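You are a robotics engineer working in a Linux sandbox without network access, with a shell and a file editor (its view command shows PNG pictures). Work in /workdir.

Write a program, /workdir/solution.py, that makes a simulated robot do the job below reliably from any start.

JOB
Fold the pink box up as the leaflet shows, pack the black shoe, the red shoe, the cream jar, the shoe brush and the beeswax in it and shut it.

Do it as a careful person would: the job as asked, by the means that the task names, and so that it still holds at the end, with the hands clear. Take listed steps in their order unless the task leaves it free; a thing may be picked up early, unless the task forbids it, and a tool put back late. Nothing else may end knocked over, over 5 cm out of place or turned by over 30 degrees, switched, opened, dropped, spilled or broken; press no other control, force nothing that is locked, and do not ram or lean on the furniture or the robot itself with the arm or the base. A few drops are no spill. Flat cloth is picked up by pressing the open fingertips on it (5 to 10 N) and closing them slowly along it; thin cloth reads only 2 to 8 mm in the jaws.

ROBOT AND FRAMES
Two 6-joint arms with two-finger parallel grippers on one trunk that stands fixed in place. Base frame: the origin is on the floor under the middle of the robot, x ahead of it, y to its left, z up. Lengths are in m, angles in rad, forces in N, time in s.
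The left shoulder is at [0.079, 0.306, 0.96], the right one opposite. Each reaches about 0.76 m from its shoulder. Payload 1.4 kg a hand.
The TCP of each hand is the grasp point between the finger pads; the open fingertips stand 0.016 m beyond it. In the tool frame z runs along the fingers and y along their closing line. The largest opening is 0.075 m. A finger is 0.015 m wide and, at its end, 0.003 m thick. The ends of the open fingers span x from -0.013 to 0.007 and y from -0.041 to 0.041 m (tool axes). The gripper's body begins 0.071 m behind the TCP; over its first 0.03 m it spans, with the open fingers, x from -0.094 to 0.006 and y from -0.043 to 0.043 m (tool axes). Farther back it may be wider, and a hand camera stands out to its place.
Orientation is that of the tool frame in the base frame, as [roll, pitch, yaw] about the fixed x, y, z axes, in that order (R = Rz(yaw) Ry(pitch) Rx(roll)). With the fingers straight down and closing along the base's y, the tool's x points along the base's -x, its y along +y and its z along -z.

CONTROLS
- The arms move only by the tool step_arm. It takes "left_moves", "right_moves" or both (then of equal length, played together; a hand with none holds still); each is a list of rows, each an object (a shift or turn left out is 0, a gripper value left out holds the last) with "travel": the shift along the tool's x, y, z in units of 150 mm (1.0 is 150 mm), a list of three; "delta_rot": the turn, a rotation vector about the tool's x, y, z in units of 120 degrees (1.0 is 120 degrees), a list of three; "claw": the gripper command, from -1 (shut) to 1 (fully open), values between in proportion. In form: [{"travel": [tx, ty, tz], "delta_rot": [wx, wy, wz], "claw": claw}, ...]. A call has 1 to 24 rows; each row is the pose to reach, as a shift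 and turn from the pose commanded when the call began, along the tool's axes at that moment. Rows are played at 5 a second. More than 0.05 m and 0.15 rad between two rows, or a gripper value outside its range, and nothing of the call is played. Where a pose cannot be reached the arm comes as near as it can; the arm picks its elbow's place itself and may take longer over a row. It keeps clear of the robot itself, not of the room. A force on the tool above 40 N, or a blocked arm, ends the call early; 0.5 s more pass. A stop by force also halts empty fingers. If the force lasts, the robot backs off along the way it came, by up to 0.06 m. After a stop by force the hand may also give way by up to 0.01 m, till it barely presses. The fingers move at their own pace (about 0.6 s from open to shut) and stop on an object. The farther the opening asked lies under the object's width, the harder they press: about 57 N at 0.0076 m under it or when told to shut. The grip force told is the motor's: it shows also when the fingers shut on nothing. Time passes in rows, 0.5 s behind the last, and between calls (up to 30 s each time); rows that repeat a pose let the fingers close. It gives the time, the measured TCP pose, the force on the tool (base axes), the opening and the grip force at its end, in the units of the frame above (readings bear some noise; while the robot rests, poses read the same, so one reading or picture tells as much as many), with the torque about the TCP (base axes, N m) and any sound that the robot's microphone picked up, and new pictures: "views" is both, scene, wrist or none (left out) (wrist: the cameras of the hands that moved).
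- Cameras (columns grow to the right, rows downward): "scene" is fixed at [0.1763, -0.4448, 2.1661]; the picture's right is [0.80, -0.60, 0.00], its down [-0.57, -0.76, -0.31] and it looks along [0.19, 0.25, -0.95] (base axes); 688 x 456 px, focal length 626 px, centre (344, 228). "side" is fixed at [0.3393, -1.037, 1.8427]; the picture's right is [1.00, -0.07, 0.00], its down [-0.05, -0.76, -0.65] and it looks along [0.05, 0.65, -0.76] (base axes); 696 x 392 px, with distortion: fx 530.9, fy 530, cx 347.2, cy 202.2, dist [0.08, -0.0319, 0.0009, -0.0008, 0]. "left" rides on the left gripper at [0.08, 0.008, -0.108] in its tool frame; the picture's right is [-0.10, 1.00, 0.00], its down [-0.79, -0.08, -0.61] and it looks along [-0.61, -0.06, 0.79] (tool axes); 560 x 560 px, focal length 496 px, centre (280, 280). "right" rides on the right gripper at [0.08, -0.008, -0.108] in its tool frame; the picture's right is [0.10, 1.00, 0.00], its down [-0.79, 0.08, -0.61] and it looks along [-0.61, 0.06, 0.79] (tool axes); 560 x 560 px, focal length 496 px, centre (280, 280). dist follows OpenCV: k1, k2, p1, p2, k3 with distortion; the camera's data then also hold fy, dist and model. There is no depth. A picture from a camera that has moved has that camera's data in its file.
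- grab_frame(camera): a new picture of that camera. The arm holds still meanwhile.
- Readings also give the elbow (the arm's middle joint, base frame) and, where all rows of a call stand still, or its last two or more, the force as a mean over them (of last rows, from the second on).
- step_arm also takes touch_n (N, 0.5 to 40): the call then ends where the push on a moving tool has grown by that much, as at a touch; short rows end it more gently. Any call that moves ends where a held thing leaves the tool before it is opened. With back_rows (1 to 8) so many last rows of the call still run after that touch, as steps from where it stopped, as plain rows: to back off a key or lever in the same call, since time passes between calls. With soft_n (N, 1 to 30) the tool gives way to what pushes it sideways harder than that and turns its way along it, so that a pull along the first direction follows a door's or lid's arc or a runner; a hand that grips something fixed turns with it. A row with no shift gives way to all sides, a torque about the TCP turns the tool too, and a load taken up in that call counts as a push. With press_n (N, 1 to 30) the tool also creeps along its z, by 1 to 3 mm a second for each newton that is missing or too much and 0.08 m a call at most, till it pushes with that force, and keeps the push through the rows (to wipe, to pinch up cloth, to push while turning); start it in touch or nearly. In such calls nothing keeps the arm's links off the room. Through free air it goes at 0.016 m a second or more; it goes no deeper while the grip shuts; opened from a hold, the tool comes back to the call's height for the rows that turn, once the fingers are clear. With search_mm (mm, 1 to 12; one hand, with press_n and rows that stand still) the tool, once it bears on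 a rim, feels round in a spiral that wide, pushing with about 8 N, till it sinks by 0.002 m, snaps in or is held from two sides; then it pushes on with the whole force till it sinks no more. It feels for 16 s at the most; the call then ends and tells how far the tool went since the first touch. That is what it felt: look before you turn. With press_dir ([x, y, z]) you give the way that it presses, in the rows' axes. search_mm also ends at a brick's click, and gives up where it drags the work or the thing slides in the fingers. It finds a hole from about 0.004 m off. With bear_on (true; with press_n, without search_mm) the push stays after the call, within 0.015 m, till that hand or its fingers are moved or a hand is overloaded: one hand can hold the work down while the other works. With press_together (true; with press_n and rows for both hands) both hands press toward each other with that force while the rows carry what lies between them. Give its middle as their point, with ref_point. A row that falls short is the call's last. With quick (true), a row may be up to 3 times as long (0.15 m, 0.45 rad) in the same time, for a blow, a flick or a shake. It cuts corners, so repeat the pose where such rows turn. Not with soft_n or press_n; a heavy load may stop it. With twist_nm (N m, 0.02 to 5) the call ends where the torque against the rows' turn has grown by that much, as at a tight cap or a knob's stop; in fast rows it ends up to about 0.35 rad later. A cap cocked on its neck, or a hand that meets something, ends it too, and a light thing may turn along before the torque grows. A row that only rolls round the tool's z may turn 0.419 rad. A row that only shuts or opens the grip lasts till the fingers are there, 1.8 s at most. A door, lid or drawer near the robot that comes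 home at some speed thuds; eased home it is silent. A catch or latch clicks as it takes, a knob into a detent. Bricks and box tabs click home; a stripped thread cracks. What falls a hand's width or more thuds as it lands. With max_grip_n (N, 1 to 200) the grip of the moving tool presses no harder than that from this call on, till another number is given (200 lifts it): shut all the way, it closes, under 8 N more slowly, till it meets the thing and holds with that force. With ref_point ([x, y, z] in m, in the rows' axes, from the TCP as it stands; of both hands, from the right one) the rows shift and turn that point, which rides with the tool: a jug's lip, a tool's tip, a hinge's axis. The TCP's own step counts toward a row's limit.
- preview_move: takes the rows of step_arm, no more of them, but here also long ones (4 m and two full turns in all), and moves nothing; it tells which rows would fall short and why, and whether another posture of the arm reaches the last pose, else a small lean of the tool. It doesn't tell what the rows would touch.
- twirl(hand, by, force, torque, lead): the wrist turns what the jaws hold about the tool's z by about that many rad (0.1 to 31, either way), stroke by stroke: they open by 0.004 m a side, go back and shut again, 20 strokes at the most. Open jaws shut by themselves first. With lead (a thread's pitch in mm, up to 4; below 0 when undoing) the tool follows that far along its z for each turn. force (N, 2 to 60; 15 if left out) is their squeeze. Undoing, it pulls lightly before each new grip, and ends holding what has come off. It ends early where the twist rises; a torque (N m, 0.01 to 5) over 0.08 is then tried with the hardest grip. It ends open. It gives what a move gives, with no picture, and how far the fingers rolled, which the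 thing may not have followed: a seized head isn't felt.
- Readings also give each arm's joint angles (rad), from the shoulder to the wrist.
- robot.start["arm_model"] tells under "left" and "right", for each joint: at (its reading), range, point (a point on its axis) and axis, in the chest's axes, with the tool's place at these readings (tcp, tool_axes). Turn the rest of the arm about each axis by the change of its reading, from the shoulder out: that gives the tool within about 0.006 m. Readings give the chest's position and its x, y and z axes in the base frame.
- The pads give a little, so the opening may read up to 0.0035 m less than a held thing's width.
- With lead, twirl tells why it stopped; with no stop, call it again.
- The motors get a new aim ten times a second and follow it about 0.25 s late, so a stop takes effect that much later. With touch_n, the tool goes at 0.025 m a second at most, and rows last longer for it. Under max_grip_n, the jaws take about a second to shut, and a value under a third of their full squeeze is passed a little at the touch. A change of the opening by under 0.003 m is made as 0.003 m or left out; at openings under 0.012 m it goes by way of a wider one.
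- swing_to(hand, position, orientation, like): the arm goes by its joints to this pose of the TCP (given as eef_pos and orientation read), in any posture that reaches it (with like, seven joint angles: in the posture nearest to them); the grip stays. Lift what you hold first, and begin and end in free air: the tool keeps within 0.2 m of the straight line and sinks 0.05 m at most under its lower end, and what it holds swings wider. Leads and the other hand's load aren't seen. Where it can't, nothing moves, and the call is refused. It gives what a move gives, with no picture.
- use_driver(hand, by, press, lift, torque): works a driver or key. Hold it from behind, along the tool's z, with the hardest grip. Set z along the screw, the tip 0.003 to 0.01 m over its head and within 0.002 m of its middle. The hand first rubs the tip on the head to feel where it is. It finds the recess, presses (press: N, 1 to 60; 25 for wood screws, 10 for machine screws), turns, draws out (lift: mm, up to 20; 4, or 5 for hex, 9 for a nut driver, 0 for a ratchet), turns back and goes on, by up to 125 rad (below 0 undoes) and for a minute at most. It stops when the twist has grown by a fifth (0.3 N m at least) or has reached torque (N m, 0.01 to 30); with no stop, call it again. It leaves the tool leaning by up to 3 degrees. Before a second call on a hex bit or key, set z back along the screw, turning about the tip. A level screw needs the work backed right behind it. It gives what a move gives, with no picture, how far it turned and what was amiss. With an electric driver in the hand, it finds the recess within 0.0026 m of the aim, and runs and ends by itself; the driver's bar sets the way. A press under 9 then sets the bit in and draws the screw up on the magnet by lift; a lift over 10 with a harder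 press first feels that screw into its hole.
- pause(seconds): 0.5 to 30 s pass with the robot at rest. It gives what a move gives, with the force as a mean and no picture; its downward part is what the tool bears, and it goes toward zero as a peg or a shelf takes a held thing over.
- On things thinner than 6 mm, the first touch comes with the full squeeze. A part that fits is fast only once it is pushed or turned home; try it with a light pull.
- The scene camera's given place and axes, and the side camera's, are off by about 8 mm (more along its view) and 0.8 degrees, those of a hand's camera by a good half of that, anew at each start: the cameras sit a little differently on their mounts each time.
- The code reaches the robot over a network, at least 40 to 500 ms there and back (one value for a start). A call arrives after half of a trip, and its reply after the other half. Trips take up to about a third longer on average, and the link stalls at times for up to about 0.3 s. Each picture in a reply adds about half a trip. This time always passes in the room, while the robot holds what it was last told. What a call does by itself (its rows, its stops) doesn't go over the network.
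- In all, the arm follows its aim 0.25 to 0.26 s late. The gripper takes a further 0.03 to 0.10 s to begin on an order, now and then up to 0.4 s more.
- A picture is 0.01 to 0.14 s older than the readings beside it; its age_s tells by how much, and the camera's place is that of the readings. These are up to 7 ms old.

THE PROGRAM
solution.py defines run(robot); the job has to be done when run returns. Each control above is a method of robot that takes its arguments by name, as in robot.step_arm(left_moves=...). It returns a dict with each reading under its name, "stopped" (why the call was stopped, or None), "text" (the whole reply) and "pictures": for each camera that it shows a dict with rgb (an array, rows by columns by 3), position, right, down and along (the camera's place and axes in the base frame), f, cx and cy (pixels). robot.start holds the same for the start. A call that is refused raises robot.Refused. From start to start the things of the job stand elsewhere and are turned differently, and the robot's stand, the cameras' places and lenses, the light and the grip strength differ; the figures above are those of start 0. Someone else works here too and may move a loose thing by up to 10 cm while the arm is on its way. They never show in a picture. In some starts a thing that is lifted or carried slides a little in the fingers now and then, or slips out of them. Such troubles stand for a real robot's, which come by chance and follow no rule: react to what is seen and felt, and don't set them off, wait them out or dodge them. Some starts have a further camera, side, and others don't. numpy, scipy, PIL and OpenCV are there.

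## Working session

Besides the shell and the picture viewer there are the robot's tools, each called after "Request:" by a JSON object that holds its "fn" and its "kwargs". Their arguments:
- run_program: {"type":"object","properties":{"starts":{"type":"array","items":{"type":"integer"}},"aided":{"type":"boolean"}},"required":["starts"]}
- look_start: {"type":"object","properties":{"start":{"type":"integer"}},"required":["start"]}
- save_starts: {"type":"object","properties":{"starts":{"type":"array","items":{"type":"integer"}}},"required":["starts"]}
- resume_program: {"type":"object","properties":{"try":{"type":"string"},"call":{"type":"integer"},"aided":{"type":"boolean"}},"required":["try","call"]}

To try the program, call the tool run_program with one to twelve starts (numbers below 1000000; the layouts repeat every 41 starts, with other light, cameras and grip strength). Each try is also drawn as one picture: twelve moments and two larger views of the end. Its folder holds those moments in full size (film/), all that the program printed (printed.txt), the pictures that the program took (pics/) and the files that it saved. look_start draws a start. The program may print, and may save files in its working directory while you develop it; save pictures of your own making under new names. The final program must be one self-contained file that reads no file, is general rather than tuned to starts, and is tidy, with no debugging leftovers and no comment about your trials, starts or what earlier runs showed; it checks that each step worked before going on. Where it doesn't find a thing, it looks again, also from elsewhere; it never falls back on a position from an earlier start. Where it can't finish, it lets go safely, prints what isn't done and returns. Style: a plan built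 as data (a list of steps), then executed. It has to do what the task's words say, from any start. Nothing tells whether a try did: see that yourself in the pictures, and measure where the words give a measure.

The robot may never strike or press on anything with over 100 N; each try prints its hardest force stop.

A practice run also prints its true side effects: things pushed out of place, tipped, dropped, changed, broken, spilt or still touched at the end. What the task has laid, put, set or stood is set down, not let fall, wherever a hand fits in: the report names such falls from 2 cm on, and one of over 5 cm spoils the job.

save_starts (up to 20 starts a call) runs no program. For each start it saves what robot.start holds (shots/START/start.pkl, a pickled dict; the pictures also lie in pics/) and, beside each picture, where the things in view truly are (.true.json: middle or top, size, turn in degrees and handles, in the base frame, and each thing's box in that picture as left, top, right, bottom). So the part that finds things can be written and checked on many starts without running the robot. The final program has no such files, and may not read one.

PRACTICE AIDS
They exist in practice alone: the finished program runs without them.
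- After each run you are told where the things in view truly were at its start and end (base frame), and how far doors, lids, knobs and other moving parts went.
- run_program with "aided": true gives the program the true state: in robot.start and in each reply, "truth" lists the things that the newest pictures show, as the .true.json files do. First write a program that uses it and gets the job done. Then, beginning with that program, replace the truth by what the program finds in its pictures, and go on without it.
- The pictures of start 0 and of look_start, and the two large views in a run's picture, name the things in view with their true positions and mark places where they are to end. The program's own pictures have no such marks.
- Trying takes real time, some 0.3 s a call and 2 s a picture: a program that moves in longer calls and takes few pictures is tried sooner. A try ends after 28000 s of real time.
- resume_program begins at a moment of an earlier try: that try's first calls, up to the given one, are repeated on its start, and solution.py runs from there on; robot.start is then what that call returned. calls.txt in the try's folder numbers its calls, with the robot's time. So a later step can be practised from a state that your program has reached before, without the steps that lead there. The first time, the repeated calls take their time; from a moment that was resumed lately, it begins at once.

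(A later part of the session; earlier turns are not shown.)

```bash
cd /workdir; cat > t_tmp.py <<'E'
from ck import *
rows=[]
for f in sorted(glob.glob('runs/10[6-9]_*/log.txt')+glob.glob('runs/11[12]_*/log.txt')):
    L=open(f).read().split('\n'); run,start=map(int,re.search(r'(\d+)_start(\d+)',f).groups())
    ckn=None
    for i,l in enumerate(L):
        if l.startswith('CHECKPOINT'): ckn=int(l.split()[1])
        m=re.match(r'== DO (\w+ side) score (\d+) at \[(.*?)\] SideStroke (\w)\{sense(-?1), along0, pitch(-?\d+)',l)
        if not m: continue
        j=i+1
        while j<len(L) and not L[j].startswith(('CHECK','== DO')): j+=1
        blocked=any('was blocked' in x for x in L[i:j]); slip=any('slipped off' in x for x in L[i:j])
        try: cell=load(run,start,ckn)
        except Exception as e: continue
        box=box_at(*map(float,m[3].split()))
        arm=cell.arms['left' if m[4]=='l' else 'right']
        s=SideStroke(crease_frame({**cell.world.angles(),m[1]:0},m[1]),int(m[5]),int(m[6])).given(arm,box)
        P=stack([s.along_arc(a,0,0,11) for a in (0,14,24)])
        e,c,mg=arm.plan(P)
        W=inverse(forward(arm.hand,e))@forward(arm.hand,c)
        rows.append((blocked,slip,run,start,m[2],m[5],m[6],length(W[:,:3,3]).max(),max(np.radians(length(turn_of(w))) for w in W),abs(c-e).max(0)))
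rows.sort(key=lambda r:-r[7])
for r in rows[:45]+[r for r in rows[45:] if r[0] or r[1]]: print('B' if r[0] else '-','S' if r[1] else '-',*r[2:7],'%.0f %.2f'%r[7:9],np.round(r[9]*100).astype(int))
print(len(rows))
E
python3 t_tmp.py
```

```text
B - 111 269 14 -1 20 88 0.33 [ 0  4  5 25  5  4]
B - 111 269 13 -1 20 88 0.32 [ 0  4  5 25  5  4]
- - 106 91 8 1 20 87 0.32 [ 0  3  6 24  8  4]
- - 112 324 7 -1 -10 87 0.30 [ 5  3  4 19 15  6]
- - 108 201 12 -1 20 86 0.32 [ 0  4  6 25  6  4]
- - 109 229 13 -1 20 85 0.32 [ 0  4  5 24  7  4]
- - 107 160 14 -1 20 84 0.32 [ 0  3  6 24  7  4]
- - 106 120 17 -1 0 84 0.30 [ 4  3  4 21 14  5]
- - 106 104 15 -1 20 84 0.31 [ 1  3  5 24  9  4]
B - 106 104 15 -1 20 83 0.31 [ 1  3  5 24  9  4]
- - 106 91 13 -1 20 83 0.33 [ 2  3  5 26  4  4]
- - 107 127 15 -1 20 83 0.31 [ 1  3  5 24  9  4]
B - 107 133 16 -1 20 83 0.31 [ 1  3  5 24  9  4]
- - 109 221 15 -1 20 83 0.32 [ 1  3  6 24  9  4]
- - 106 91 14 -1 20 83 0.33 [ 2  3  5 26  4  4]
- - 108 140 15 1 20 82 0.31 [ 0  3  6 23 10  4]
- - 111 264 13 -1 20 82 0.32 [ 3  3  5 25  7  4]
B - 107 133 17 -1 20 82 0.31 [ 1  4  5 24  9  4]
- - 112 288 18 1 20 82 0.31 [ 1  3  5 23 10  4]
- - 111 264 18 1 20 81 0.31 [ 1  3  5 24  9  4]
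- - 108 132 16 1 20 81 0.31 [ 1  3  5 23 10  4]
- - 112 309 19 -1 20 81 0.31 [ 1  3  5 23 10  4]
B - 109 242 18 1 20 81 0.31 [ 1  3  5 23 10  4]
B - 109 242 17 1 20 81 0.31 [ 1  3  5 23 10  4]
B - 112 309 19 -1 20 81 0.31 [ 1  3  5 23 10  4]
- - 109 242 18 1 20 81 0.31 [ 1  3  5 23 10  4]
- - 108 185 21 -1 0 80 0.29 [ 4  3  4 19 15  5]
- S 108 185 21 -1 0 80 0.29 [ 4  3  4 19 15  5]
- - 109 230 20 -1 10 80 0.30 [ 3  3  4 21 13  4]
- - 106 85 20 1 10 80 0.30 [ 3  3  4 22 12  4]
- - 109 226 21 -1 0 80 0.29 [ 4  3  4 19 15  5]
- - 108 127 20 -1 10 80 0.30 [ 3  3  4 21 13  4]
- - 107 133 19 -1 20 79 0.30 [ 1  3  5 23 10  4]
- - 106 85 18 -1 20 79 0.30 [ 1  3  5 23 10  4]
- - 108 146 19 1 10 79 0.30 [ 3  3  4 21 13  4]
- - 108 137 20 -1 10 79 0.30 [ 3  3  5 22 12  4]
- - 112 325 20 -1 10 79 0.30 [ 3  3  4 21 13  4]
- - 107 132 19 1 20 79 0.30 [ 1  3  5 22 11  4]
- - 112 308 16 -1 0 79 0.28 [ 4  3  4 18 16  5]
- - 108 143 19 1 20 79 0.30 [ 1  3  5 23 11  4]
- - 109 228 22 -1 0 78 0.28 [ 4  3  3 18 16  5]
- - 107 133 20 -1 20 78 0.30 [ 1  3  5 22 11  4]
- - 109 231 20 1 20 78 0.30 [ 1  3  5 22 11  4]
- - 108 142 20 -1 20 77 0.30 [ 1  3  5 22 12  4]
- - 111 269 22 -1 20 77 0.30 [ 1  3  5 23 10  4]
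B - 108 128 18 -1 -20 77 0.24 [ 7  2  1  4 20  6]
- S 109 229 21 -1 0 73 0.26 [ 5  2  3 15 17  5]
- S 108 142 20 -1 -10 72 0.22 [ 7  1  1  3 20  6]
- S 108 142 20 -1 -10 72 0.22 [ 7  1  1  3 20  6]
- S 109 226 15 1 0 54 0.20 [ 5  1  0  3 20  5]
- S 109 226 15 1 0 54 0.20 [ 5  1  0  3 20  5]
- S 112 314 17 1 10 53 0.20 [ 5  1  0  4 20  4]
- S 108 135 20 1 0 53 0.20 [ 5  1  0  3 20  5]
- S 107 133 18 1 20 48 0.19 [ 4  0  1  5 20  4]
- S 107 133 18 1 20 48 0.19 [ 4  0  1  5 20  4]
174
```

```bash
cd /workdir; ls runs/112_start324/ck_* | head -3; grep -h "robot's body\|meet the\|REFUSED" runs/10[5-9]_*/log.txt runs/11[0-2]_*/log.txt | sed 's/[0-9.]\+/N/g' | cut -c1-150 | sort | uniq -c | sort -rn; cat > t_tmp.py <<'E'
from ck import *
f=sorted(glob.glob('runs/112_start324/ck_*'))[0]
cell=load(112,324,int(f[-8:-4])); cell.drawn=[]
way,=ways_out(cell,'red shoe'); arm=way.arm
print(type(way).__name__,way.cost,cell.near_edge)
pose=way.outline()[0]
print(pose.tool)
def beam(q): 
    return (distance_to(ROUND_BEAM, balls(links(arm.hand,q),np.full(len(q),OPEN))) - np.maximum(RADII, 8)).min(-1)
print(sweep(arm,stack(way.outline()),cell.obstacles('red shoe'))[0])
obstacles, ends = cell.obstacles(), np.array([arm.goal.tool, pose.tool])
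for level in TABLE + np.array([0, 100, 140, 180, 220, 260, 300]):
    lifted = np.array([raised(arm, end, level - end[2, 3]) for end in ends])
    q = solve(arm.hand, np.array([ends[0], *lifted, ends[1]]))
    Q=np.concatenate([np.linspace(q[i], q[i + 1], count)[1:] for i, count in enumerate((4, 24, 4))])
    w=forward(arm.hand,Q)
    print(level,arm.plan(Pose(lifted))[2],hand_clearance(w, np.full(len(w), OPEN), obstacles).min(), np.round(beam(Q))[12:])
print(np.degrees(q))
E
python3 t_tmp.py
```

```text
runs/112_start324/ck_0087.pkl
runs/112_start324/ck_0114.pkl
runs/112_start324/ck_0115.pkl
     54   !! N left hand out of reach, approached as far as the arm can: row N (row N: the arm would meet the other arm; short by N m and N rad)
     34   REFUSED N swing_to it found no way there; nothing moved
     30   !! N right hand out of reach, approached as far as the arm can: row N (row N: the arm would meet the other arm; short by N m and N rad)
     16   !! N left hand out of reach, approached as far as the arm can: row N (row N: the arm would meet the robot's body; short by N m and N rad)
     12   !! N right hand out of reach, approached as far as the arm can: row N (row N: the arm would meet the robot's body; short by N m and N rad)
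Drag 16.0 165.0
[[ -0.7  -0.7  -0.2 190.3]
 [ -0.7   0.7  -0.2 170. ]
 [  0.3   0.   -1.  840.1]
 [  0.    0.    0.    1. ]]
[ 9.8  7.6  7.4 22.  22. ]
740.0 [11.8 57.1] 41.547706604003906 [99. 98. 95. 91. 86. 79. 71. 62. 52. 40. 27. 13. -1. -8. -8. -8. -8.]
840.0 [11.8 57.1] 41.547706604003906 [99. 98. 95. 91. 86. 79. 71. 62. 52. 40. 27. 13. -1. -8. -8. -8. -8.]
880.0 [11.8 55.6] 41.547706604003906 [104. 102.  99.  94.  88.  81.  72.  63.  52.  40.  28.  14.   1.  -5.  -8.  -8.  -8.]
920.0 [11.8 37.3] 41.547706604003906 [113. 111. 108. 104.  99.  93.  86.  78.  70.  61.  52.  44.  38.  35.   7.  -8.  -8.]
960.0 [11.8 20.3] 41.547706604003906 [125. 124. 122. 120. 116. 112. 107. 101.  95.  90.  84.  80.  77.  75.  33.  -7.  -8.]
1000.0 [7.7 4.2] 41.547706604003906 [143. 143. 142. 141. 139. 136. 133. 129. 126. 122. 119. 117. 116. 115.  59.   5.  -8.]
1040.0 [2.8 1.9] 41.547706604003906 [173. 173. 172. 171. 169. 166. 163. 160. 157. 154. 151. 149. 148. 147.  83.  18.  -8.]
[[ 61.7  14.8  -4.5  79.7  -0.    0. ]
 [ 61.7  10.9 -12.   85.   -0.    0. ]
 [-16.1 -20.5  22.1  85.7 -18.7 -58.4]
 [-20.3  -0.   53.5  43.3 -13.4 -63. ]]
```

```bash
cd /workdir; for f in $(grep -l "meet the\|REFUSED" runs/109_*/log.txt runs/11[0-2]_*/log.txt); do echo "#### $f"; grep -v "    see " $f | awk '/== DO|== leg|== STAGE|== aside|== draw/{d=$0} {if($0 ~ /meet the|REFUSED/){if(d!=last)print d; last=d; print $0} p=$0}' | sed 's/out of reach, approached as far as the arm can//' | cut -c1-170 | head -14; done
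```

```text
#### runs/109_start205/log.txt
== leg [ 412.2  -37.2 -165.9] [480.   0.  90.] 22 of 22 left
  !! 500 left hand : row 9 (row 9: the arm would meet the robot's body; short by 0.009 m and 0.035 rad)
== DO lid score 14 at [ 412.5 -134.3 -172.7] Sweep r{} FrontPinch l{} Sweep r{} Sweep r{} Shoehorn l{sense-1, along0, pitch0}
  !! 1366 left hand : row 3 (row 3: the arm would meet the other arm; short by 0.004 m and 0.0 rad)
#### runs/109_start216/log.txt
== DO right side score 13 at [417.5 114.9  64.1] SideStroke l{sense-1, along0, pitch0} Hold r{}
  !! 206 left hand : row 4 (row 4: the arm would meet the other arm; short by 0.005 m and 0.0 rad)
  !! 207 left hand : row 2 (row 2: the arm would meet the other arm; short by 0.005 m and 0.0 rad)
  !! 208 left hand : row 2 (row 2: the arm would meet the other arm; short by 0.004 m and 0.0 rad)
== DO right side score 13 at [418.6 113.8  64.1] SideStroke l{sense-1, along0, pitch0} Hold r{}
  !! 244 left hand : row 2 (row 2: the arm would meet the other arm; short by 0.005 m and 0.017 rad)
  !! 245 left hand : row 2 (row 2: the arm would meet the other arm; short by 0.005 m and 0.0 rad)
  !! 246 left hand : row 2 (row 2: the arm would meet the other arm; short by 0.005 m and 0.0 rad)
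== leg [401.5  16.6  -1.5] [480.   0.  90.] 20 of 20 right
  !! 563 right hand : row 7 (row 7: the arm would meet the robot's body; short by 0.012 m and 0.035 rad)
#### runs/109_start225/log.txt
== DO left side score 16 at [352.2 -99.2 102.9] SideStroke r{sense1, along0, pitch10} Hold l{}
  !! 177 right hand : row 19 (row 19: the arm would meet the other arm; short by 0.005 m and 0.017 rad)
#### runs/109_start226/log.txt
== STAGE 1 bring the things within reach
  REFUSED 97 swing_to it found no way there; nothing moved
== DO left side score 15 at [ 360.9 -150.    88.6] SideStroke r{sense1, along0, pitch0} Hold l{}
  !! 251 right hand : row 1 (row 1: the arm would meet the other arm; short by 0.005 m and 0.052 rad)
  !! 252 left hand : row 1 (row 1: the arm would meet the other arm; short by 0.019 m and 0.035 rad)
== DO left side score 15 at [ 361.  -149.5   88.6] SideStroke r{sense1, along0, pitch0} Hold l{}
  !! 294 right hand : row 1 (row 1: the arm would meet the other arm; short by 0.004 m and 0.07 rad)
  !! 295 left hand : row 1 (row 1: the arm would meet the other arm; short by 0.02 m and 0.035 rad)
== DO left side score 15 at [ 322.  -161.9   97.6] SideStroke r{sense1, along0, pitch0} Hold l{}
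  !! 475 right hand : row 1 (row 1: the arm would meet the other arm; short by 0.004 m and 0.052 rad)
  !! 476 left hand : row 1 (row 1: the arm would meet the other arm; short by 0.021 m and 0.052 rad)
#### runs/109_start229/log.txt
== DO right side score 20 at [ 325.1 -134.4 -101.1] SideStroke r{sense1, along0, pitch10} Hold l{}
  !! 196 right hand : row 1 (row 1: the arm would meet the other arm; short by 0.006 m and 0.035 rad)
  !! 197 right hand : row 1 (row 1: the arm would meet the other arm; short by 0.006 m and 0.052 rad)
  !! 198 left hand : row 1 (row 1: the arm would meet the other arm; short by 0.021 m and 0.035 rad)
== DO left side score 11 at [ 360.5 -130.7  123.6] SideStroke r{sense1, along0, pitch10} Hold l{}
  !! 428 right hand : row 2 (row 2: the arm would meet the other arm; short by 0.005 m and 0.0 rad)
  !! 443 right hand : row 15 (row 15: the arm would meet the other arm; short by 0.004 m and 0.0 rad)
  !! 444 right hand : row 2 (row 2: the arm would meet the other arm; short by 0.003 m and 0.017 rad)
== DO left side score 15 at [ 351.1 -134.9   97.8] SideStroke r{sense1, along0, pitch10} Hold l{}
  !! 504 right hand : row 19 (row 19: the arm would meet the other arm; short by 0.004 m and 0.017 rad)
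  !! 505 right hand : row 2 (row 2: the arm would meet the other arm; short by 0.005 m and 0.017 rad)
  !! 506 left hand : row 1 (row 1: the arm would meet the other arm; short by 0.021 m and 0.035 rad)
== DO left side score 12 at [346.4 -92.1  98.2] SideStroke r{sense1, along0, pitch20} Hold l{}
  !! 565 right hand : row 9 (row 9: the arm would meet the other arm; short by 0.005 m and 0.0 rad)
#### runs/109_start230/log.txt
== DO left side score 14 at [ 386.2 -129.   104. ] SideStroke r{sense1, along0, pitch0} Hold l{}
  !! 208 right hand : row 18 (row 18: the arm would meet the other arm; short by 0.005 m and 0.017 rad)
#### runs/109_start231/log.txt
== STAGE 0 calibrate the arms
  REFUSED 18 swing_to it found no way there; nothing moved
#### runs/111_start264/log.txt
== DO right side score 13 at [371.5 -75.1  -2.6] SideStroke r{sense-1, along0, pitch20} Hold l{}
  !! 75 right hand : row 16 (row 16: the arm would meet the other arm; short by 0.007 m and 0.035 rad)
  !! 81 left hand : row 1 (row 1: the arm would meet the other arm; short by 0.009 m and 0.0 rad)
  !! 82 left hand : row 1 (row 1: the arm would meet the other arm; short by 0.013 m and 0.0 rad)
== leg [395.9   5.2 156.4] [480.   0.  90.] 15 of 15 left
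  !! 470 left hand : row 7 (row 7: the arm would meet the robot's body; short by 0.005 m and 0.017 rad)
  !! 471 left hand : row 1 (row 1: the arm would meet the robot's body; short by 0.009 m and 0.035 rad)
== DO lid score 18 at [378.  -43.4 120.6] Sweep r{} FrontPinch l{} Sweep r{} Sweep r{} Shoehorn l{sense-1, along0, pitch-30}
  !! 1184 left hand : row 3 (row 3: the arm would meet the other arm; short by 0.004 m and 0.0 rad)
  !! 1185 left hand : row 1 (row 1: the arm would meet the other arm; short by 0.013 m and 0.0 rad)
== DO lid score 18 at [377.5 -44.3 120.8] Sweep r{} FrontPinch l{} Sweep r{} Sweep r{} Shoehorn l{sense-1, along0, pitch-30}
  !! 1213 left hand : row 1 (row 1: the arm would meet the other arm; short by 0.013 m and 0.0 rad)
  !! 1214 left hand : row 1 (row 1: the arm would meet the other arm; short by 0.013 m and 0.0 rad)
#### runs/111_start275/log.txt
== leg [ 480.5 -180.4   10.9] [ 390. -120.  105.] 20 of 20 [(array([-105.,   88.]), 30), (array([-100., -140.]), 15)]
  !! 66 left hand : row 15 (row 15: the arm would meet the other arm; short by 0.005 m and 0.0 rad)
  !! 67 left hand : row 1 (row 1: the arm would meet the other arm; short by 0.006 m and 0.0 rad)
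  REFUSED 68 swing_to it found no way there; nothing moved
#### runs/111_start276/log.txt
== STAGE 0 calibrate the arms
  REFUSED 18 swing_to it found no way there; nothing moved
  !! 19 left hand : row 19 (row 19: the arm would meet the robot's body; short by 0.005 m and 0.087 rad)
  !! 22 left hand : row 2 (row 2: the arm would meet the robot's body; short by 0.008 m and 0.0 rad)
  !! 23 left hand : row 1 (row 1: the arm would meet the robot's body; short by 0.01 m and 0.0 rad)
  !! 24 left hand : row 1 (row 1: the arm would meet the robot's body; short by 0.014 m and 0.0 rad)
#### runs/111_start277/log.txt
== DO right side score 16 at [343.8 101.8  67. ] SideStroke l{sense-1, along0, pitch20} Hold r{}
  !! 230 left hand : row 22 (row 22: the arm would meet the other arm; short by 0.005 m and 0.0 rad)
#### runs/111_start278/log.txt
== leg [374.9  11.6  14.9] [480.   0.  90.] 17 of 17 right
  !! 447 right hand : row 9 (row 9: the arm would meet the robot's body; short by 0.007 m and 0.017 rad)
  !! 448 right hand : row 1 (row 1: the arm would meet the robot's body; short by 0.009 m and 0.035 rad)
#### runs/111_start279/log.txt
== DO lid flap score 16 at [409.1 103.4  30.3] Grip l{pitch15, sense1} FrontPinch r{}
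  REFUSED 516 swing_to it found no way there; nothing moved
  !! 517 left hand : row 22 (row 22: the arm would meet the robot's body; short by 0.006 m and 0.017 rad)
  !! 518 left hand : row 1 (row 1: the arm would meet the robot's body; short by 0.011 m and 0.052 rad)
== DO lid flap score 15 at [409.4 103.4  30.2] Grip l{pitch15, sense1} FrontPinch r{}
  REFUSED 525 swing_to it found no way there; nothing moved
  !! 526 left hand : row 22 (row 22: the arm would meet the robot's body; short by 0.004 m and 0.017 rad)
  !! 527 left hand : row 1 (row 1: the arm would meet the robot's body; short by 0.011 m and 0.052 rad)
#### runs/111_start285/log.txt
== leg [ 411.3 -130.1   30.8] [360. -90. 105.] 16 of 16 [(array([-105.,   88.]), 30), (array([-100., -140.]), 15)]
  REFUSED 102 swing_to it found no way there; nothing moved
  !! 103 left hand : row 5 (row 5: the arm would meet the other arm; short by 0.013 m and 0.017 rad)
  !! 107 left hand : row 2 (row 2: the arm would meet the other arm; short by 0.006 m and 0.0 rad)
  !! 108 left hand : row 1 (row 1: the arm would meet the other arm; short by 0.013 m and 0.0 rad)
#### runs/111_start286/log.txt
== leg [ 519.9   16.6 -160.5] [ 390.   105.  -112.5] 20 of 20 [(array([105.,  88.]), 30), (array([ 85., 252.]), 30)]
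  REFUSED 82 swing_to it found no way there; nothing moved
#### runs/112_start287/log.txt
== STAGE 0 calibrate the arms
  REFUSED 43 swing_to it found no way there; nothing moved
  !! 44 right hand : row 22 (row 22: the arm would meet the robot's body; short by 0.006 m and 0.017 rad)
  !! 45 right hand : row 1 (row 1: the arm would meet the robot's body; short by 0.019 m and 0.052 rad)
#### runs/112_start308/log.txt
== leg [ 355.6 -160.5   -3.5] [ 360. -150.   90.] 20 of 20 [(array([105.,  88.]), 30), (array([ 100., -140.]), 15)]
  REFUSED 102 swing_to it found no way there; nothing moved
#### runs/112_start324/log.txt
== draw red shoe Drag left c16 [185. 173.  96.] -16.474344386095176
  REFUSED 58 swing_to it found no way there; nothing moved
  !! 59 left hand : row 23 (row 23: the arm would meet the robot's body; short by 0.013 m and 0.017 rad)
  REFUSED 68 swing_to it found no way there; nothing moved
  !! 69 left hand : row 23 (row 23: the arm would meet the robot's body; short by 0.013 m and 0.017 rad)
  REFUSED 78 swing_to it found no way there; nothing moved
  !! 79 left hand : row 23 (row 23: the arm would meet the robot's body; short by 0.014 m and 0.017 rad)
== DO right wing score 11 at [406.8 104.1  90.1] Grip l{pitch20, sense1} FrontPinch r{}
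  REFUSED 685 swing_to it found no way there; nothing moved
#### runs/112_start325/log.txt
== DO left side score 11 at [ 406.1 -127.3  103.5] SideStroke r{sense1, along0, pitch10} Hold l{}
  !! 220 right hand : row 19 (row 19: the arm would meet the other arm; short by 0.004 m and 0.017 rad)
```

```bash
cd /workdir; grep -v "    see " runs/112_start288/log.txt | sed -n '/STAGE 9/,$p' | grep -v "  B tip\|('A'" | cut -c1-220 | head -70; echo; grep -h " hooked miss" runs/11[12]_*/log.txt runs/10[89]_*/log.txt | cut -c1-150 | awk '{k=$0; if (n++<200) print}' | grep -v "LID[4-9][0-9]" | cut -c1-130 | head -80
```

```text
== STAGE 9 shut the lid
CHECKPOINT 0733 call 733 t1265 cpu61
== station [300. -15.   0.] 0.65
== leg [402.3  -9.3  29.8] [300. -15.  -0.] 7 of 7 right
  check ['right'] True [2.1 0.2]
  738 hold miss [-1.5 -0.3  0.8] P [-0.  -0.  -0.2] g8.5/51 SL89 SR89 FL90 BL83 BR89 FW90 WT76 IW104 BW32
  survey [300.5 -17.   -0. ] SL92 SR93 FL85 FR85 BL89 BR91 FW90 WT80 IW100 BW24 LID11 WL93 WR94 FLAP69 | 300 -19 z741 yaw0 t0 FLAP67 missing [] cre[-1  2] sho[-1  2] bee[-2  1] bla[0 2] red[-2  4]
== DO lid score 19 at [300.5 -17.   -0. ] Sweep l{} FrontPinch r{} Sweep l{} Sweep l{} Shoehorn r{sense1, along0, pitch0}
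  check ['right', 'left'] True [1.  0.2]
  753 hold miss [-1.1  1.4  0.2] P [ 0.  -0.1  0.1] g8.5/51 SR89 BR89 FW90 WT76 IW104 WL87 WR86 FLAP67
  check ['left', 'right'] True [5.  0.3]
  763 hooked miss [ -4.8   1.2 -12.7] P [-0.2 -0.9  1.3] g49.8/0 SR89 BR89 FW90 WT76 IW104 BW28 WL87 FLAP70
Setback: the fingers did not hook over the lid's rim
  survey [300.5 -23.8   1. ] SL92 SR93 FL85 FR85 BL89 BR91 FW90 WT80 IW100 BW19 LID12 WL93 WR94 FLAP77 | 299 -25 z741 yaw1 t0 FLAP69 missing [] cre[-1  1] sho[0 1] bee[0 1] bla[1 2] red[0 3]
CHECKPOINT 0779 call 779 t1337 cpu63
== DO lid score 19 at [300.5 -23.8   1. ] Sweep l{} FrontPinch r{} Sweep l{} Sweep l{} Shoehorn r{sense1, along0, pitch0}
  check ['right', 'left'] True [0.2 0.1]
  791 hold miss [-0.7  1.7  0.4] P [ 0.1 -0.  -0.1] g8.5/51 SR89 BR89 FW90 WT76 IW104 WL87 WR86 FLAP69
  check ['left', 'right'] True [2.3 0. ]
  799 hooked miss [-6.2 45.7 23.1] P [ -1.4 -10.5 -14.7] g49.5/0 SR89 BR89 FW91 WT77 IW103 LID10 WL87 WR86 FLAP80
  803 36 miss [-3.6  7.2 -2.8] P [ 0.5 -0.4 -1.3] g49.8/0 BL83 BR85 BW23 WL87 WR86 FLAP85
  804 29 miss [-10.6  12.  -14. ] P [ 0.6 -0.5 -1.3] g49.8/0 BL83 BR85 BW21 WL87 WR86 FLAP69
  813 ('front', 20) tip [23.3 31.5] P [-0.5  0.  -0.2] g59.7/0 SL89 SR89 BL83 BR85 BW21 WL87 WR86 FLAP69
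  814 ('front', 17) tip [20.2 31. ] P [-0.2  0.   0.3] g59.7/0 SL89 SR89 BL83 BR85 BW21 WL87 WR86 FLAP69
  815 ('front', 14) tip [17.4 31.1] P [-0.3  0.   0.1] g59.7/0 SL89 SR89 BL83 BR85 BW21 WL87 WR86 FLAP69
  816 ('front', 11) tip [15.8 30.6] P [-0.7 -0.1 -0. ] g60.0/0 SL89 SR89 BL83 BR85 BW20 WL87 WR86 FLAP69
  817 ('front', 8) tip [14.2 30.2] P [-1.2 -0.1 -0.2] g60.0/0 SL89 SR89 BL83 BR85 BW19 WL87 WR86 FLAP69
  818 ('front', 5) tip [11.1 30. ] P [-1.2 -0.2  0.2] g59.7/0 SL89 SR89 BL83 BR85 BW18 WL87 WR86 FLAP69
  819 ('front', 2) tip [ 8.9 29.5] P [-1.2 -0.2  0.1] g60.0/1 SL89 SR89 BL83 BR85 BW17 WL87 WR86 FLAP69
  lid felt (np.float64(21.1504318819996), np.float64(31.60248335929791)) mis 1.5 SL92 SR93 FL85 FR85 BL89 BR91 FW90 WT80 IW100 BW90 LID72 WL93 WR94 FLAP77 296 -258 z741 yaw0 t0
  832 ('out', False) miss [ -9.7   8.9 -11. ] P [ 0.5 -0.1 -0.7] g49.8/0 SR89 BL83 BR85 WT77 BW20 WL87 WR86 FLAP69
  842 ('front', 20) tip [22.9 29.6] P [1.2 0.1 1.6] g59.7/0 SL89 SR89 BL83 BR85 BW20 WL87 WR86 FLAP69
  843 ('front', 17) tip [21.4 28.6] P [0.8 0.1 2. ] g59.7/0 SL89 SR89 BL83 BR85 BW20 WL87 WR86 FLAP69
  844 ('front', 14) tip [18.6 26.7] P [1.5 0.3 3.5] g59.7/0 SL89 SR89 BL83 BR85 BW20 WL87 WR86 FLAP69
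  845 ('front', 11) tip [17.9 26.3] P [0.6 0.2 2.8] g60.0/0 SL89 SR88 BL83 BR85 BW20 WL87 WR86 FLAP69
  846 ('front', 8) tip [16.  26.4] P [-0.1  0.1  2.3] g59.7/0 SL89 SR88 BL83 BR85 BW19 WL87 WR86 FLAP69
  847 ('front', 5) tip [13.5 25.9] P [-0.3 -0.   2.6] g60.0/0 SL88 SR88 BL83 BR85 BW19 WL87 WR86 FLAP69
  848 ('front', 2) tip [12.  26.3] P [-0.9 -0.1  1.8] g60.0/0 SL88 SR88 BL83 BR84 BW18 WL87 WR86 FLAP69
  849 ('front', -1) tip [ 8.9 26.2] P [-0.8 -0.1  2. ] g60.0/0 SL88 SR88 BL83 BR84 BW18 WL87 WR86 FLAP69
  850 ('front', -4) tip [ 6.5 26.2] P [-1.1 -0.1  1.6] g59.7/0 SL88 SR88 BL83 BR84 BW17 WL87 WR86 FLAP69
  851 ('front', -7) tip [ 3.8 26. ] P [-1.1 -0.1  1.7] g60.0/0 SL88 SR88 BL83 BR84 BW16 WL87 WR86 FLAP69
  852 ('front', -10) tip [ 0.5 25.9] P [-1.1 -0.1  1.9] g60.0/0 SL88 SR88 BL83 BR84 BW15 WL87 WR86 FLAP69
  lid felt (np.float64(19.879244030387568), np.float64(37.61566285955268)) mis 1.5 SL92 SR93 FL85 FR85 BL89 BR91 FW90 WT80 IW100 BW90 LID68 WL93 WR94 FLAP77 299 -248 z741 yaw3 t0
  867 ('out', False) miss [ -9.8   9.8 -11.3] P [ 0.6 -0.6 -1.1] g49.8/0 BL83 BR84 WT77 IW102 BW20 WL87 WR86 FLAP69
  877 ('front', 20) tip [24.9 31.4] P [-0.2 -0.1 -0.3] g59.7/0 SR88 BL83 BR77 IW102 BW20 WL87 WR86 FLAP69
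  878 ('front', 17) tip [22.8 30.1] P [-0.3 -0.3  0.3] g59.7/0 SR88 BL83 BR77 IW102 BW20 WL87 WR86 FLAP69
  879 ('front', 14) tip [19.5 29.7] P [-0.  -0.4  0.9] g59.7/0 SR88 BL83 BR77 IW102 BW20 WL87 WR86 FLAP69
  880 ('front', 11) tip [17.2 29.4] P [-0.1 -0.5  1. ] g59.7/0 SR88 BL83 BR77 IW102 BW20 WL87 WR86 FLAP69
  881 ('front', 8) tip [14.  29.2] P [ 0.  -0.5  1.2] g59.7/0 SR88 BL83 BR77 IW102 BW20 WL87 WR86 FLAP69
  882 ('front', 5) tip [10.9 29.2] P [-0.1 -0.5  1. ] g59.7/0 SR88 BL83 BR77 IW102 BW20 WL87 WR86 FLAP69
  883 ('front', 2) tip [ 8.2 29.3] P [-0.2 -0.5  0.7] g59.7/0 SL88 SR88 BL83 BR77 BW20 WL87 WR86 FLAP69
  884 ('front', -1) tip [ 4.7 29.3] P [-0.2 -0.5  1. ] g59.7/0 SL88 SR88 BL83 BR77 BW20 WL87 WR86 FLAP69
  885 ('front', -4) tip [ 3.5 28.5] P [-0.7 -0.6  1. ] g60.0/0 SL88 SR88 BL83 BR77 BW19 WL87 WR86 FLAP69
  886 ('front', -7) tip [ 1.  28.6] P [-1.1 -0.6  0.7] g59.7/0 SL88 SR88 BL83 BR77 BW18 WL87 WR86 FLAP69
  887 ('front', -10) tip [-2.  28.3] P [-1.  -0.6  1. ] g60.0/0 SL88 SR88 BL83 BR77 BW17 WL87 WR86 FLAP69
  lid felt (np.float64(18.62323190251949), np.float64(43.43131209616866)) mis 1.5 SL92 SR93 FL85 FR85 BL89 BR91 FW90 WT80 IW100 BW90 LID68 WL93 WR94 FLAP77 300 -245 z741 yaw3 t0
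  903 ('out', False) miss [ -8.5   8.7 -10.6] P [ 0.4 -0.1 -0.8] g49.8/0 SR88 BL83 BR77 WT77 BW20 WL87 WR86 FLAP69
  912 ('front', 20) tip [23.9 29.4] P [0.5 0.2 1.3] g59.7/0 SR88 BL83 BR77 IW102 BW20 WL87 WR86 FLAP69
  913 ('front', 17) tip [20.5 29.9] P [0.4 0.1 1.2] g59.7/0 SR88 BL83 BR77 IW102 BW20 WL87 WR86 FLAP69
  914 ('front', 14) tip [18.7 29.7] P [0.1 0.  0.8] g59.7/0 SR88 BL83 BR77 IW102 BW20 WL87 WR86 FLAP69
  915 ('front', 11) tip [16.  29.6] P [0.1 0.  0.9] g59.7/0 SL88 SR88 BL83 BR77 BW20 WL87 WR86 FLAP69
  916 ('front', 8) tip [12.7 30.1] P [-0.1  0.   0.6] g59.7/0 SL88 SR88 BL83 BR77 BW20 WL87 WR86 FLAP69
  917 ('front', 5) tip [ 9.9 29.4] P [ 0.2 -0.1  1.1] g59.7/0 SL88 SR88 BL83 BR77 BW20 WL87 WR86 FLAP69
  918 ('front', 2) tip [ 7.5 29. ] P [-0.1 -0.1  1.1] g59.7/0 SL88 SR88 BL83 BR77 BW19 WL87 WR86 FLAP69
  919 ('front', -1) tip [ 6.4 28.4] P [-0.7 -0.2  1. ] g60.0/1 SL88 SR88 BL83 BR77 BW18 WL87 WR86 FLAP69
  920 ('front', -4) tip [ 3.7 28.2] P [-0.9 -0.3  1.1] g59.7/0 SL88 SR88 BL83 BR77 BW17 WL87 WR86 FLAP69
  921 ('front', -7) tip [ 0.9 28.6] P [-1.2 -0.2  0.6] g59.7/0 SL88 SR88 BL83 BR77 BW17 WL87 WR86 FLAP69
  lid felt (np.float64(20.822619863435765), np.float64(46.625812150777435)) mis 1.5 SL92 SR93 FL85 FR85 BL89 BR91 FW90 WT80 IW100 BW90 LID67 WL93 WR94 FLAP77 300 -242 z741 yaw3 t0
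  936 ('out', False) miss [-10.9   9.5 -11.7] P [ 0.5 -0.  -0.5] g49.8/0 SR88 BL83 BR77 WT77 BW20 WL87 WR86 FLAP69
  945 ('front', 20) tip [24.2 29.1] P [ 0.6 -0.2  1.8] g59.7/0 SR88 BL83 BR77 IW102 BW20 WL87 WR86 FLAP69

  813 hooked miss [ 1.5 -0.6 -0.7] P [-0.1 -0.8 -4.9] g49.9/0 SL90 FL90 FW90 WT80 IW101 BW91 LID12 WR88 FLAP67
  983 hooked miss [ 1.4 -0.5 -4.3] P [ 0.4  0.1 -3.2] g50.0/0 SL88 FL90 FW90 WT78 IW103 BW91 LID13 WL87 FLAP66
  962 hooked miss [ 2.1  3.3 -2.8] P [ 0.2 -0.2 -3.9] g50.2/0 SR88 FR90 FW90 WT76 IW104 BW91 LID13 WR87 FLAP67
  755 hooked miss [-0.4  0.5 -2.9] P [ 0.2  0.3 -3.9] g49.7/0 SR89 FR90 FW90 WT76 IW104 BW91 LID12 WR87 FLAP67
  847 hooked miss [ 0.5  1.5 -2.4] P [-0.1  0.5 -4.1] g49.6/0 SR90 FR90 FW90 WT78 IW103 BW91 LID12 WR87 FLAP67
  819 hooked miss [ 0.2  0.6 -3.7] P [ 0.  -0.6 -3.4] g50.0/0 SR90 FR90 FW90 WT76 IW104 BW91 LID12 WR87 FLAP67
  774 hooked miss [ 1.3  0.8 -0.8] P [ 0.2  0.5 -4.9] g49.6/0 SR88 FR90 FW90 WT77 IW103 BW91 LID12 WR87 FLAP68
  733 hooked miss [-0.6 -0.  -0.5] P [ 0.  -0.9 -5. ] g49.7/0 SR90 FR90 FW90 WT77 IW103 BW91 LID11 WR87 FLAP67
  817 hooked miss [-1.8  1.3 -4. ] P [ 0.   0.4 -3.2] g50.0/0 SR89 FR90 FW90 WT77 IW103 BW91 LID13 WR87 FLAP68
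  866 hooked miss [ 0.9 -0.4 -2.7] P [-0.1  0.7 -3.9] g49.6/0 SR90 FR90 FW90 WT76 IW104 BW91 LID12 WR87 FLAP68
  773 hooked miss [ 0.9  1.1 -2.1] P [ 0.3  0.3 -4.2] g49.8/0 SR90 FR90 FW90 WT77 IW104 BW91 LID12 WR87 FLAP68
  775 hooked miss [ 0.4 -2.9 -4.6] P [-0.  -0.2 -2.9] g50.0/0 SL90 FL90 FW90 WT77 IW104 BW91 LID14 WL87 FLAP67
  763 hooked miss [ -4.8   1.2 -12.7] P [-0.2 -0.9  1.3] g49.8/0 SR89 BR89 FW90 WT76 IW104 BW28 WL87 FLAP70
  799 hooked miss [-6.2 45.7 23.1] P [ -1.4 -10.5 -14.7] g49.5/0 SR89 BR89 FW91 WT77 IW103 LID10 WL87 WR86 FLAP80
  1006 hooked miss [-0.1 -5.1 18.9] P [  1.   -1.6 -12.9] g49.8/0 SR88 BR89 FW90 WT78 IW103 LID13 WL87 WR86 FLAP69
  958 hooked miss [-1.   1.  -1.4] P [ 0.2  0.5 -4.6] g50.0/0 SR90 FR90 FW90 WT76 IW105 BW91 LID11 WR87 FLAP68
  733 hooked miss [-0.  -0.4 -1.9] P [-0.1 -0.7 -4.3] g50.1/0 SR90 FR90 FW90 WT75 IW106 BW91 LID12 WR87 FLAP67
  882 hooked miss [ 0.3  2.6 -0.8] P [ 0.1  0.5 -4.9] g50.0/0 SL90 FL90 FW90 WT75 IW106 BW91 LID12 WL87 FLAP68
  942 hooked miss [-1.6  0.5 -3. ] P [-0.   0.6 -3.8] g49.8/0 SL90 FL90 FW90 WT77 IW103 BW91 LID13 WL87 FLAP68
  893 hooked miss [ 1.6  0.6 -0.9] P [ 0.3  0.6 -4.8] g49.8/0 SR89 FR90 FW90 WT76 IW105 BW91 LID11 WR87 FLAP67
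  749 hooked miss [-1.8 -0.1 -5.4] P [ 0.2  0.8 -2.4] g50.0/0 SR88 FR90 FW90 WT75 IW105 BW91 LID13 WR87 FLAP68
  761 hooked miss [ 0.1  0.5 -2. ] P [ 0.4 -0.8 -4.3] g49.9/0 SL89 FL90 FW90 WT75 IW105 BW91 LID12 WL87 FLAP66
  839 hooked miss [ 4.2  1.9 -2.1] P [-0.2  0.3 -4.2] g49.8/0 SR90 FR90 FW90 WT80 IW100 BW91 LID13 WR87 FLAP67
  967 hooked miss [ 0.2  0.4 -1.2] P [ 0.6  0.7 -4.8] g49.6/0 SR90 FR90 FW90 WT77 IW104 BW91 LID11 WR88 FLAP68
  813 hooked miss [ 0.7  0.6 -2.2] P [ 0.  -0.9 -4.1] g49.9/0 SL90 FL90 FW90 WT76 IW104 BW91 LID12 WR88 FLAP68
  901 hooked miss [ 1.8 -1.6 -3.9] P [-0.2 -0.4 -3. ] g50.0/0 SL90 FL90 FW90 WT77 IW103 BW91 LID14 WL87 FLAP68
  801 hooked miss [-0.3 -0.2 -2.2] P [ 0.2  0.7 -4.2] g50.0/0 SR89 FR90 FW90 WT78 IW102 BW91 LID12 WR87 FLAP67
  752 hooked miss [ 1.8 -1.5 -1.2] P [ 0.2 -0.3 -4.7] g49.8/0 SL90 FL90 FW90 WT79 IW102 BW91 LID12 WL87 FLAP68
  788 hooked miss [ 0.4  0.2 -1.6] P [-0.1  0.8 -4.3] g49.7/1 SL90 FL90 FW90 WT77 IW104 BW91 LID11 WL87 FLAP68
  904 hooked miss [-0.3  0.  -4.2] P [ 0.3  0.6 -3.2] g49.8/0 SR90 FR90 FW90 WT77 IW104 BW91 LID14 WR87 FLAP66
  989 hooked miss [ 0.2  4.4 -3.9] P [ 0.3  0.2 -3.3] g49.9/0 SR88 FR90 FW90 WT77 IW104 BW91 LID15 WR87 FLAP69
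  1044 hooked miss [ 0.6  0.1 -3. ] P [-0.6 -0.6 -3.5] g49.7/0 SR88 FR90 FW90 WT74 IW106 BW91 LID12 WR87 FLAP67
  905 hooked miss [ 0.4  0.3 -1.7] P [ 0.2  0.4 -4.4] g50.0/0 SR89 FR90 FW90 WT76 IW104 BW91 LID8 WR87 FLAP67
  864 hooked miss [ 0.   0.1 -3. ] P [ 0.2  0.4 -3.9] g49.8/0 SR89 FR90 FW90 WT79 IW101 BW91 LID12 WR87 FLAP68
  774 hooked miss [ 1.5 -0.2 -2.5] P [-0.5  0.9 -4. ] g49.5/0 SL90 FL90 FW90 WT77 IW104 BW91 LID13 WL87 FLAP68
  797 hooked miss [-0.9 -1.9 -1.3] P [ 0.2 -0.1 -4.6] g50.0/0 SL88 FL90 FW90 WT76 IW104 BW91 LID12 WL87 FLAP66
  745 hooked miss [ 2.1  2.9 -1.7] P [ 0.4  0.3 -4.4] g49.9/0 SR88 FR90 FW90 WT79 IW102 BW91 LID12 WR87 FLAP67
  1193 hooked miss [-1.4 -0.1 -3.7] P [ 0.  -0.9 -3.6] g50.0/0 SR89 FR90 FW90 WT77 IW104 BW91 LID13 WR87 FLAP67
  793 hooked miss [ 0.9  2.  -0.8] P [ 0.4  0.6 -4.9] g49.8/0 SR89 FR90 FW90 WT77 IW103 BW91 LID12 WR87 FLAP67
```

```bash
cd /workdir; cat > t_tmp.py <<'E'
from vdev import *
I=[]
fs=[f for f in sorted(glob.glob('runs/112_start288/view_*.pkl')) if 730<int(f[-8:-4])<812]
print([f[-8:-4] for f in fs])
for f in fs:
    v,W,d=saved_view(f)
    if v.camera=='scene':
        I.append(crop(v,W,apply(W.box(),(0,60,30)),110,k=3,im=overlay(v,W)))
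    else: I.append(cv2.resize(overlay(v,W),(660,660))[::-1,::-1].copy())
    cv2.putText(I[-1],f[-8:-4]+v.camera,(10,40),0,1.2,(255,255,0),2)
mont(I,4,size=(480,480))
E
python3 t_tmp.py; grep -v "    see " runs/112_start288/log.txt | sed -n '/STAGE 7/,$p' | grep "survey\|hooked\|lid felt" | cut -c1-220 | sed 's/missing.*//'
```

```text
['0733', '0736', '0743', '0750', '0755', '0779', '0785', '0793', '0808']
  survey [428.8  -0.3  22.7] SL93 SR92 FL85 FR85 BL89 BR90 FW90 WT80 IW100 BW31 LID2 WL94 WR91 | 428 -1 z741 yaw23 t0  
  survey [430.1  -0.7  22.5] SL93 SR93 FL85 FR85 BL89 BR91 FW90 WT80 IW100 BW28 LID6 WL94 WR93 FLAP68 | 429 -1 z741 yaw23 t0 FLAP67 
  survey [430.1  -0.5  22.4] SL93 SR93 FL85 FR85 BL89 BR91 FW90 WT80 IW100 BW27 LID7 WL94 WR93 FLAP68 | 429 -1 z741 yaw23 t0 FLAP67 
  survey [429.5  -0.7  22.5] SL93 SR93 FL85 FR85 BL89 BR91 FW90 WT80 IW100 BW27 LID8 WL94 WR93 FLAP68 | 429 -1 z741 yaw23 t0 FLAP67 
  survey [429.6  -0.7  22.5] SL92 SR93 FL85 FR85 BL89 BR91 FW90 WT80 IW100 BW26 LID8 WL94 WR94 FLAP68 | 429 -1 z741 yaw23 t0 FLAP67 
  survey [429.8  -0.6  22.5] SL92 SR93 FL85 FR84 BL89 BR91 FW90 WT80 IW100 BW26 LID9 WL94 WR94 FLAP68 | 429 -1 z741 yaw23 t0 FLAP67 
  survey [401.8  -9.6  29.8] SL92 SR93 FL85 FR85 BL89 BR91 FW90 WT80 IW100 BW25 LID10 WL93 WR94 FLAP69 | 399 -10 z741 yaw30 t0 FLAP67 
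  survey [402.3  -9.3  29.8] SL92 SR93 FL85 FR85 BL89 BR91 FW90 WT80 IW100 BW24 LID11 WL93 WR94 FLAP69 | 399 -10 z741 yaw30 t0 FLAP67 
  survey [300.5 -17.   -0. ] SL92 SR93 FL85 FR85 BL89 BR91 FW90 WT80 IW100 BW24 LID11 WL93 WR94 FLAP69 | 300 -19 z741 yaw0 t0 FLAP67 
  763 hooked miss [ -4.8   1.2 -12.7] P [-0.2 -0.9  1.3] g49.8/0 SR89 BR89 FW90 WT76 IW104 BW28 WL87 FLAP70
  survey [300.5 -23.8   1. ] SL92 SR93 FL85 FR85 BL89 BR91 FW90 WT80 IW100 BW19 LID12 WL93 WR94 FLAP77 | 299 -25 z741 yaw1 t0 FLAP69 
  799 hooked miss [-6.2 45.7 23.1] P [ -1.4 -10.5 -14.7] g49.5/0 SR89 BR89 FW91 WT77 IW103 LID10 WL87 WR86 FLAP80
  lid felt (np.float64(21.1504318819996), np.float64(31.60248335929791)) mis 1.5 SL92 SR93 FL85 FR85 BL89 BR91 FW90 WT80 IW100 BW90 LID72 WL93 WR94 FLAP77 296 -258 z741 yaw0 t0
  lid felt (np.float64(19.879244030387568), np.float64(37.61566285955268)) mis 1.5 SL92 SR93 FL85 FR85 BL89 BR91 FW90 WT80 IW100 BW90 LID68 WL93 WR94 FLAP77 299 -248 z741 yaw3 t0
  lid felt (np.float64(18.62323190251949), np.float64(43.43131209616866)) mis 1.5 SL92 SR93 FL85 FR85 BL89 BR91 FW90 WT80 IW100 BW90 LID68 WL93 WR94 FLAP77 300 -245 z741 yaw3 t0
  lid felt (np.float64(20.822619863435765), np.float64(46.625812150777435)) mis 1.5 SL92 SR93 FL85 FR85 BL89 BR91 FW90 WT80 IW100 BW90 LID67 WL93 WR94 FLAP77 300 -242 z741 yaw3 t0
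  lid felt (np.float64(19.583817099047792), np.float64(50.98598775642244)) mis 1.5 SL92 SR93 FL85 FR85 BL89 BR91 FW90 WT80 IW100 BW90 LID68 WL93 WR94 FLAP77 300 -238 z741 yaw4 t0
  survey [ 300.5 -236.7    3.8] SL92 SR93 FL85 FR85 BL89 BR91 FW90 WT80 IW100 BW14 LID8 WL93 WR94 FLAP86 | 300 -238 z741 yaw4 t0 FL90 FW89 WT77 IW102 
  survey [338.1 -42.5 -14.6] SL92 SR93 FL85 FR85 BL89 BR91 FW90 WT80 IW100 BW15 LID8 WL93 WR94 FLAP86 | 338 -43 z741 yaw-14 t0  
  1006 hooked miss [-0.1 -5.1 18.9] P [  1.   -1.6 -12.9] g49.8/0 SR88 BR89 FW90 WT78 IW103 LID13 WL87 WR86 FLAP69
  lid felt (np.float64(28.546542331076402), np.float64(43.619302527602706)) mis 0.2 SL92 SR93 FL85 FR85 BL89 BR91 FW90 WT80 IW100 BW90 LID62 WL93 WR94 FLAP86 337 -47 z741 yaw-15 t0
  survey [338.9 -48.9 -15.3] SL92 SR94 FL85 FR85 BL89 BR91 FW90 WT80 IW100 BW86 LID92 WL93 WR94 FLAP86 | 337 -49 z741 yaw-15 t0  
```

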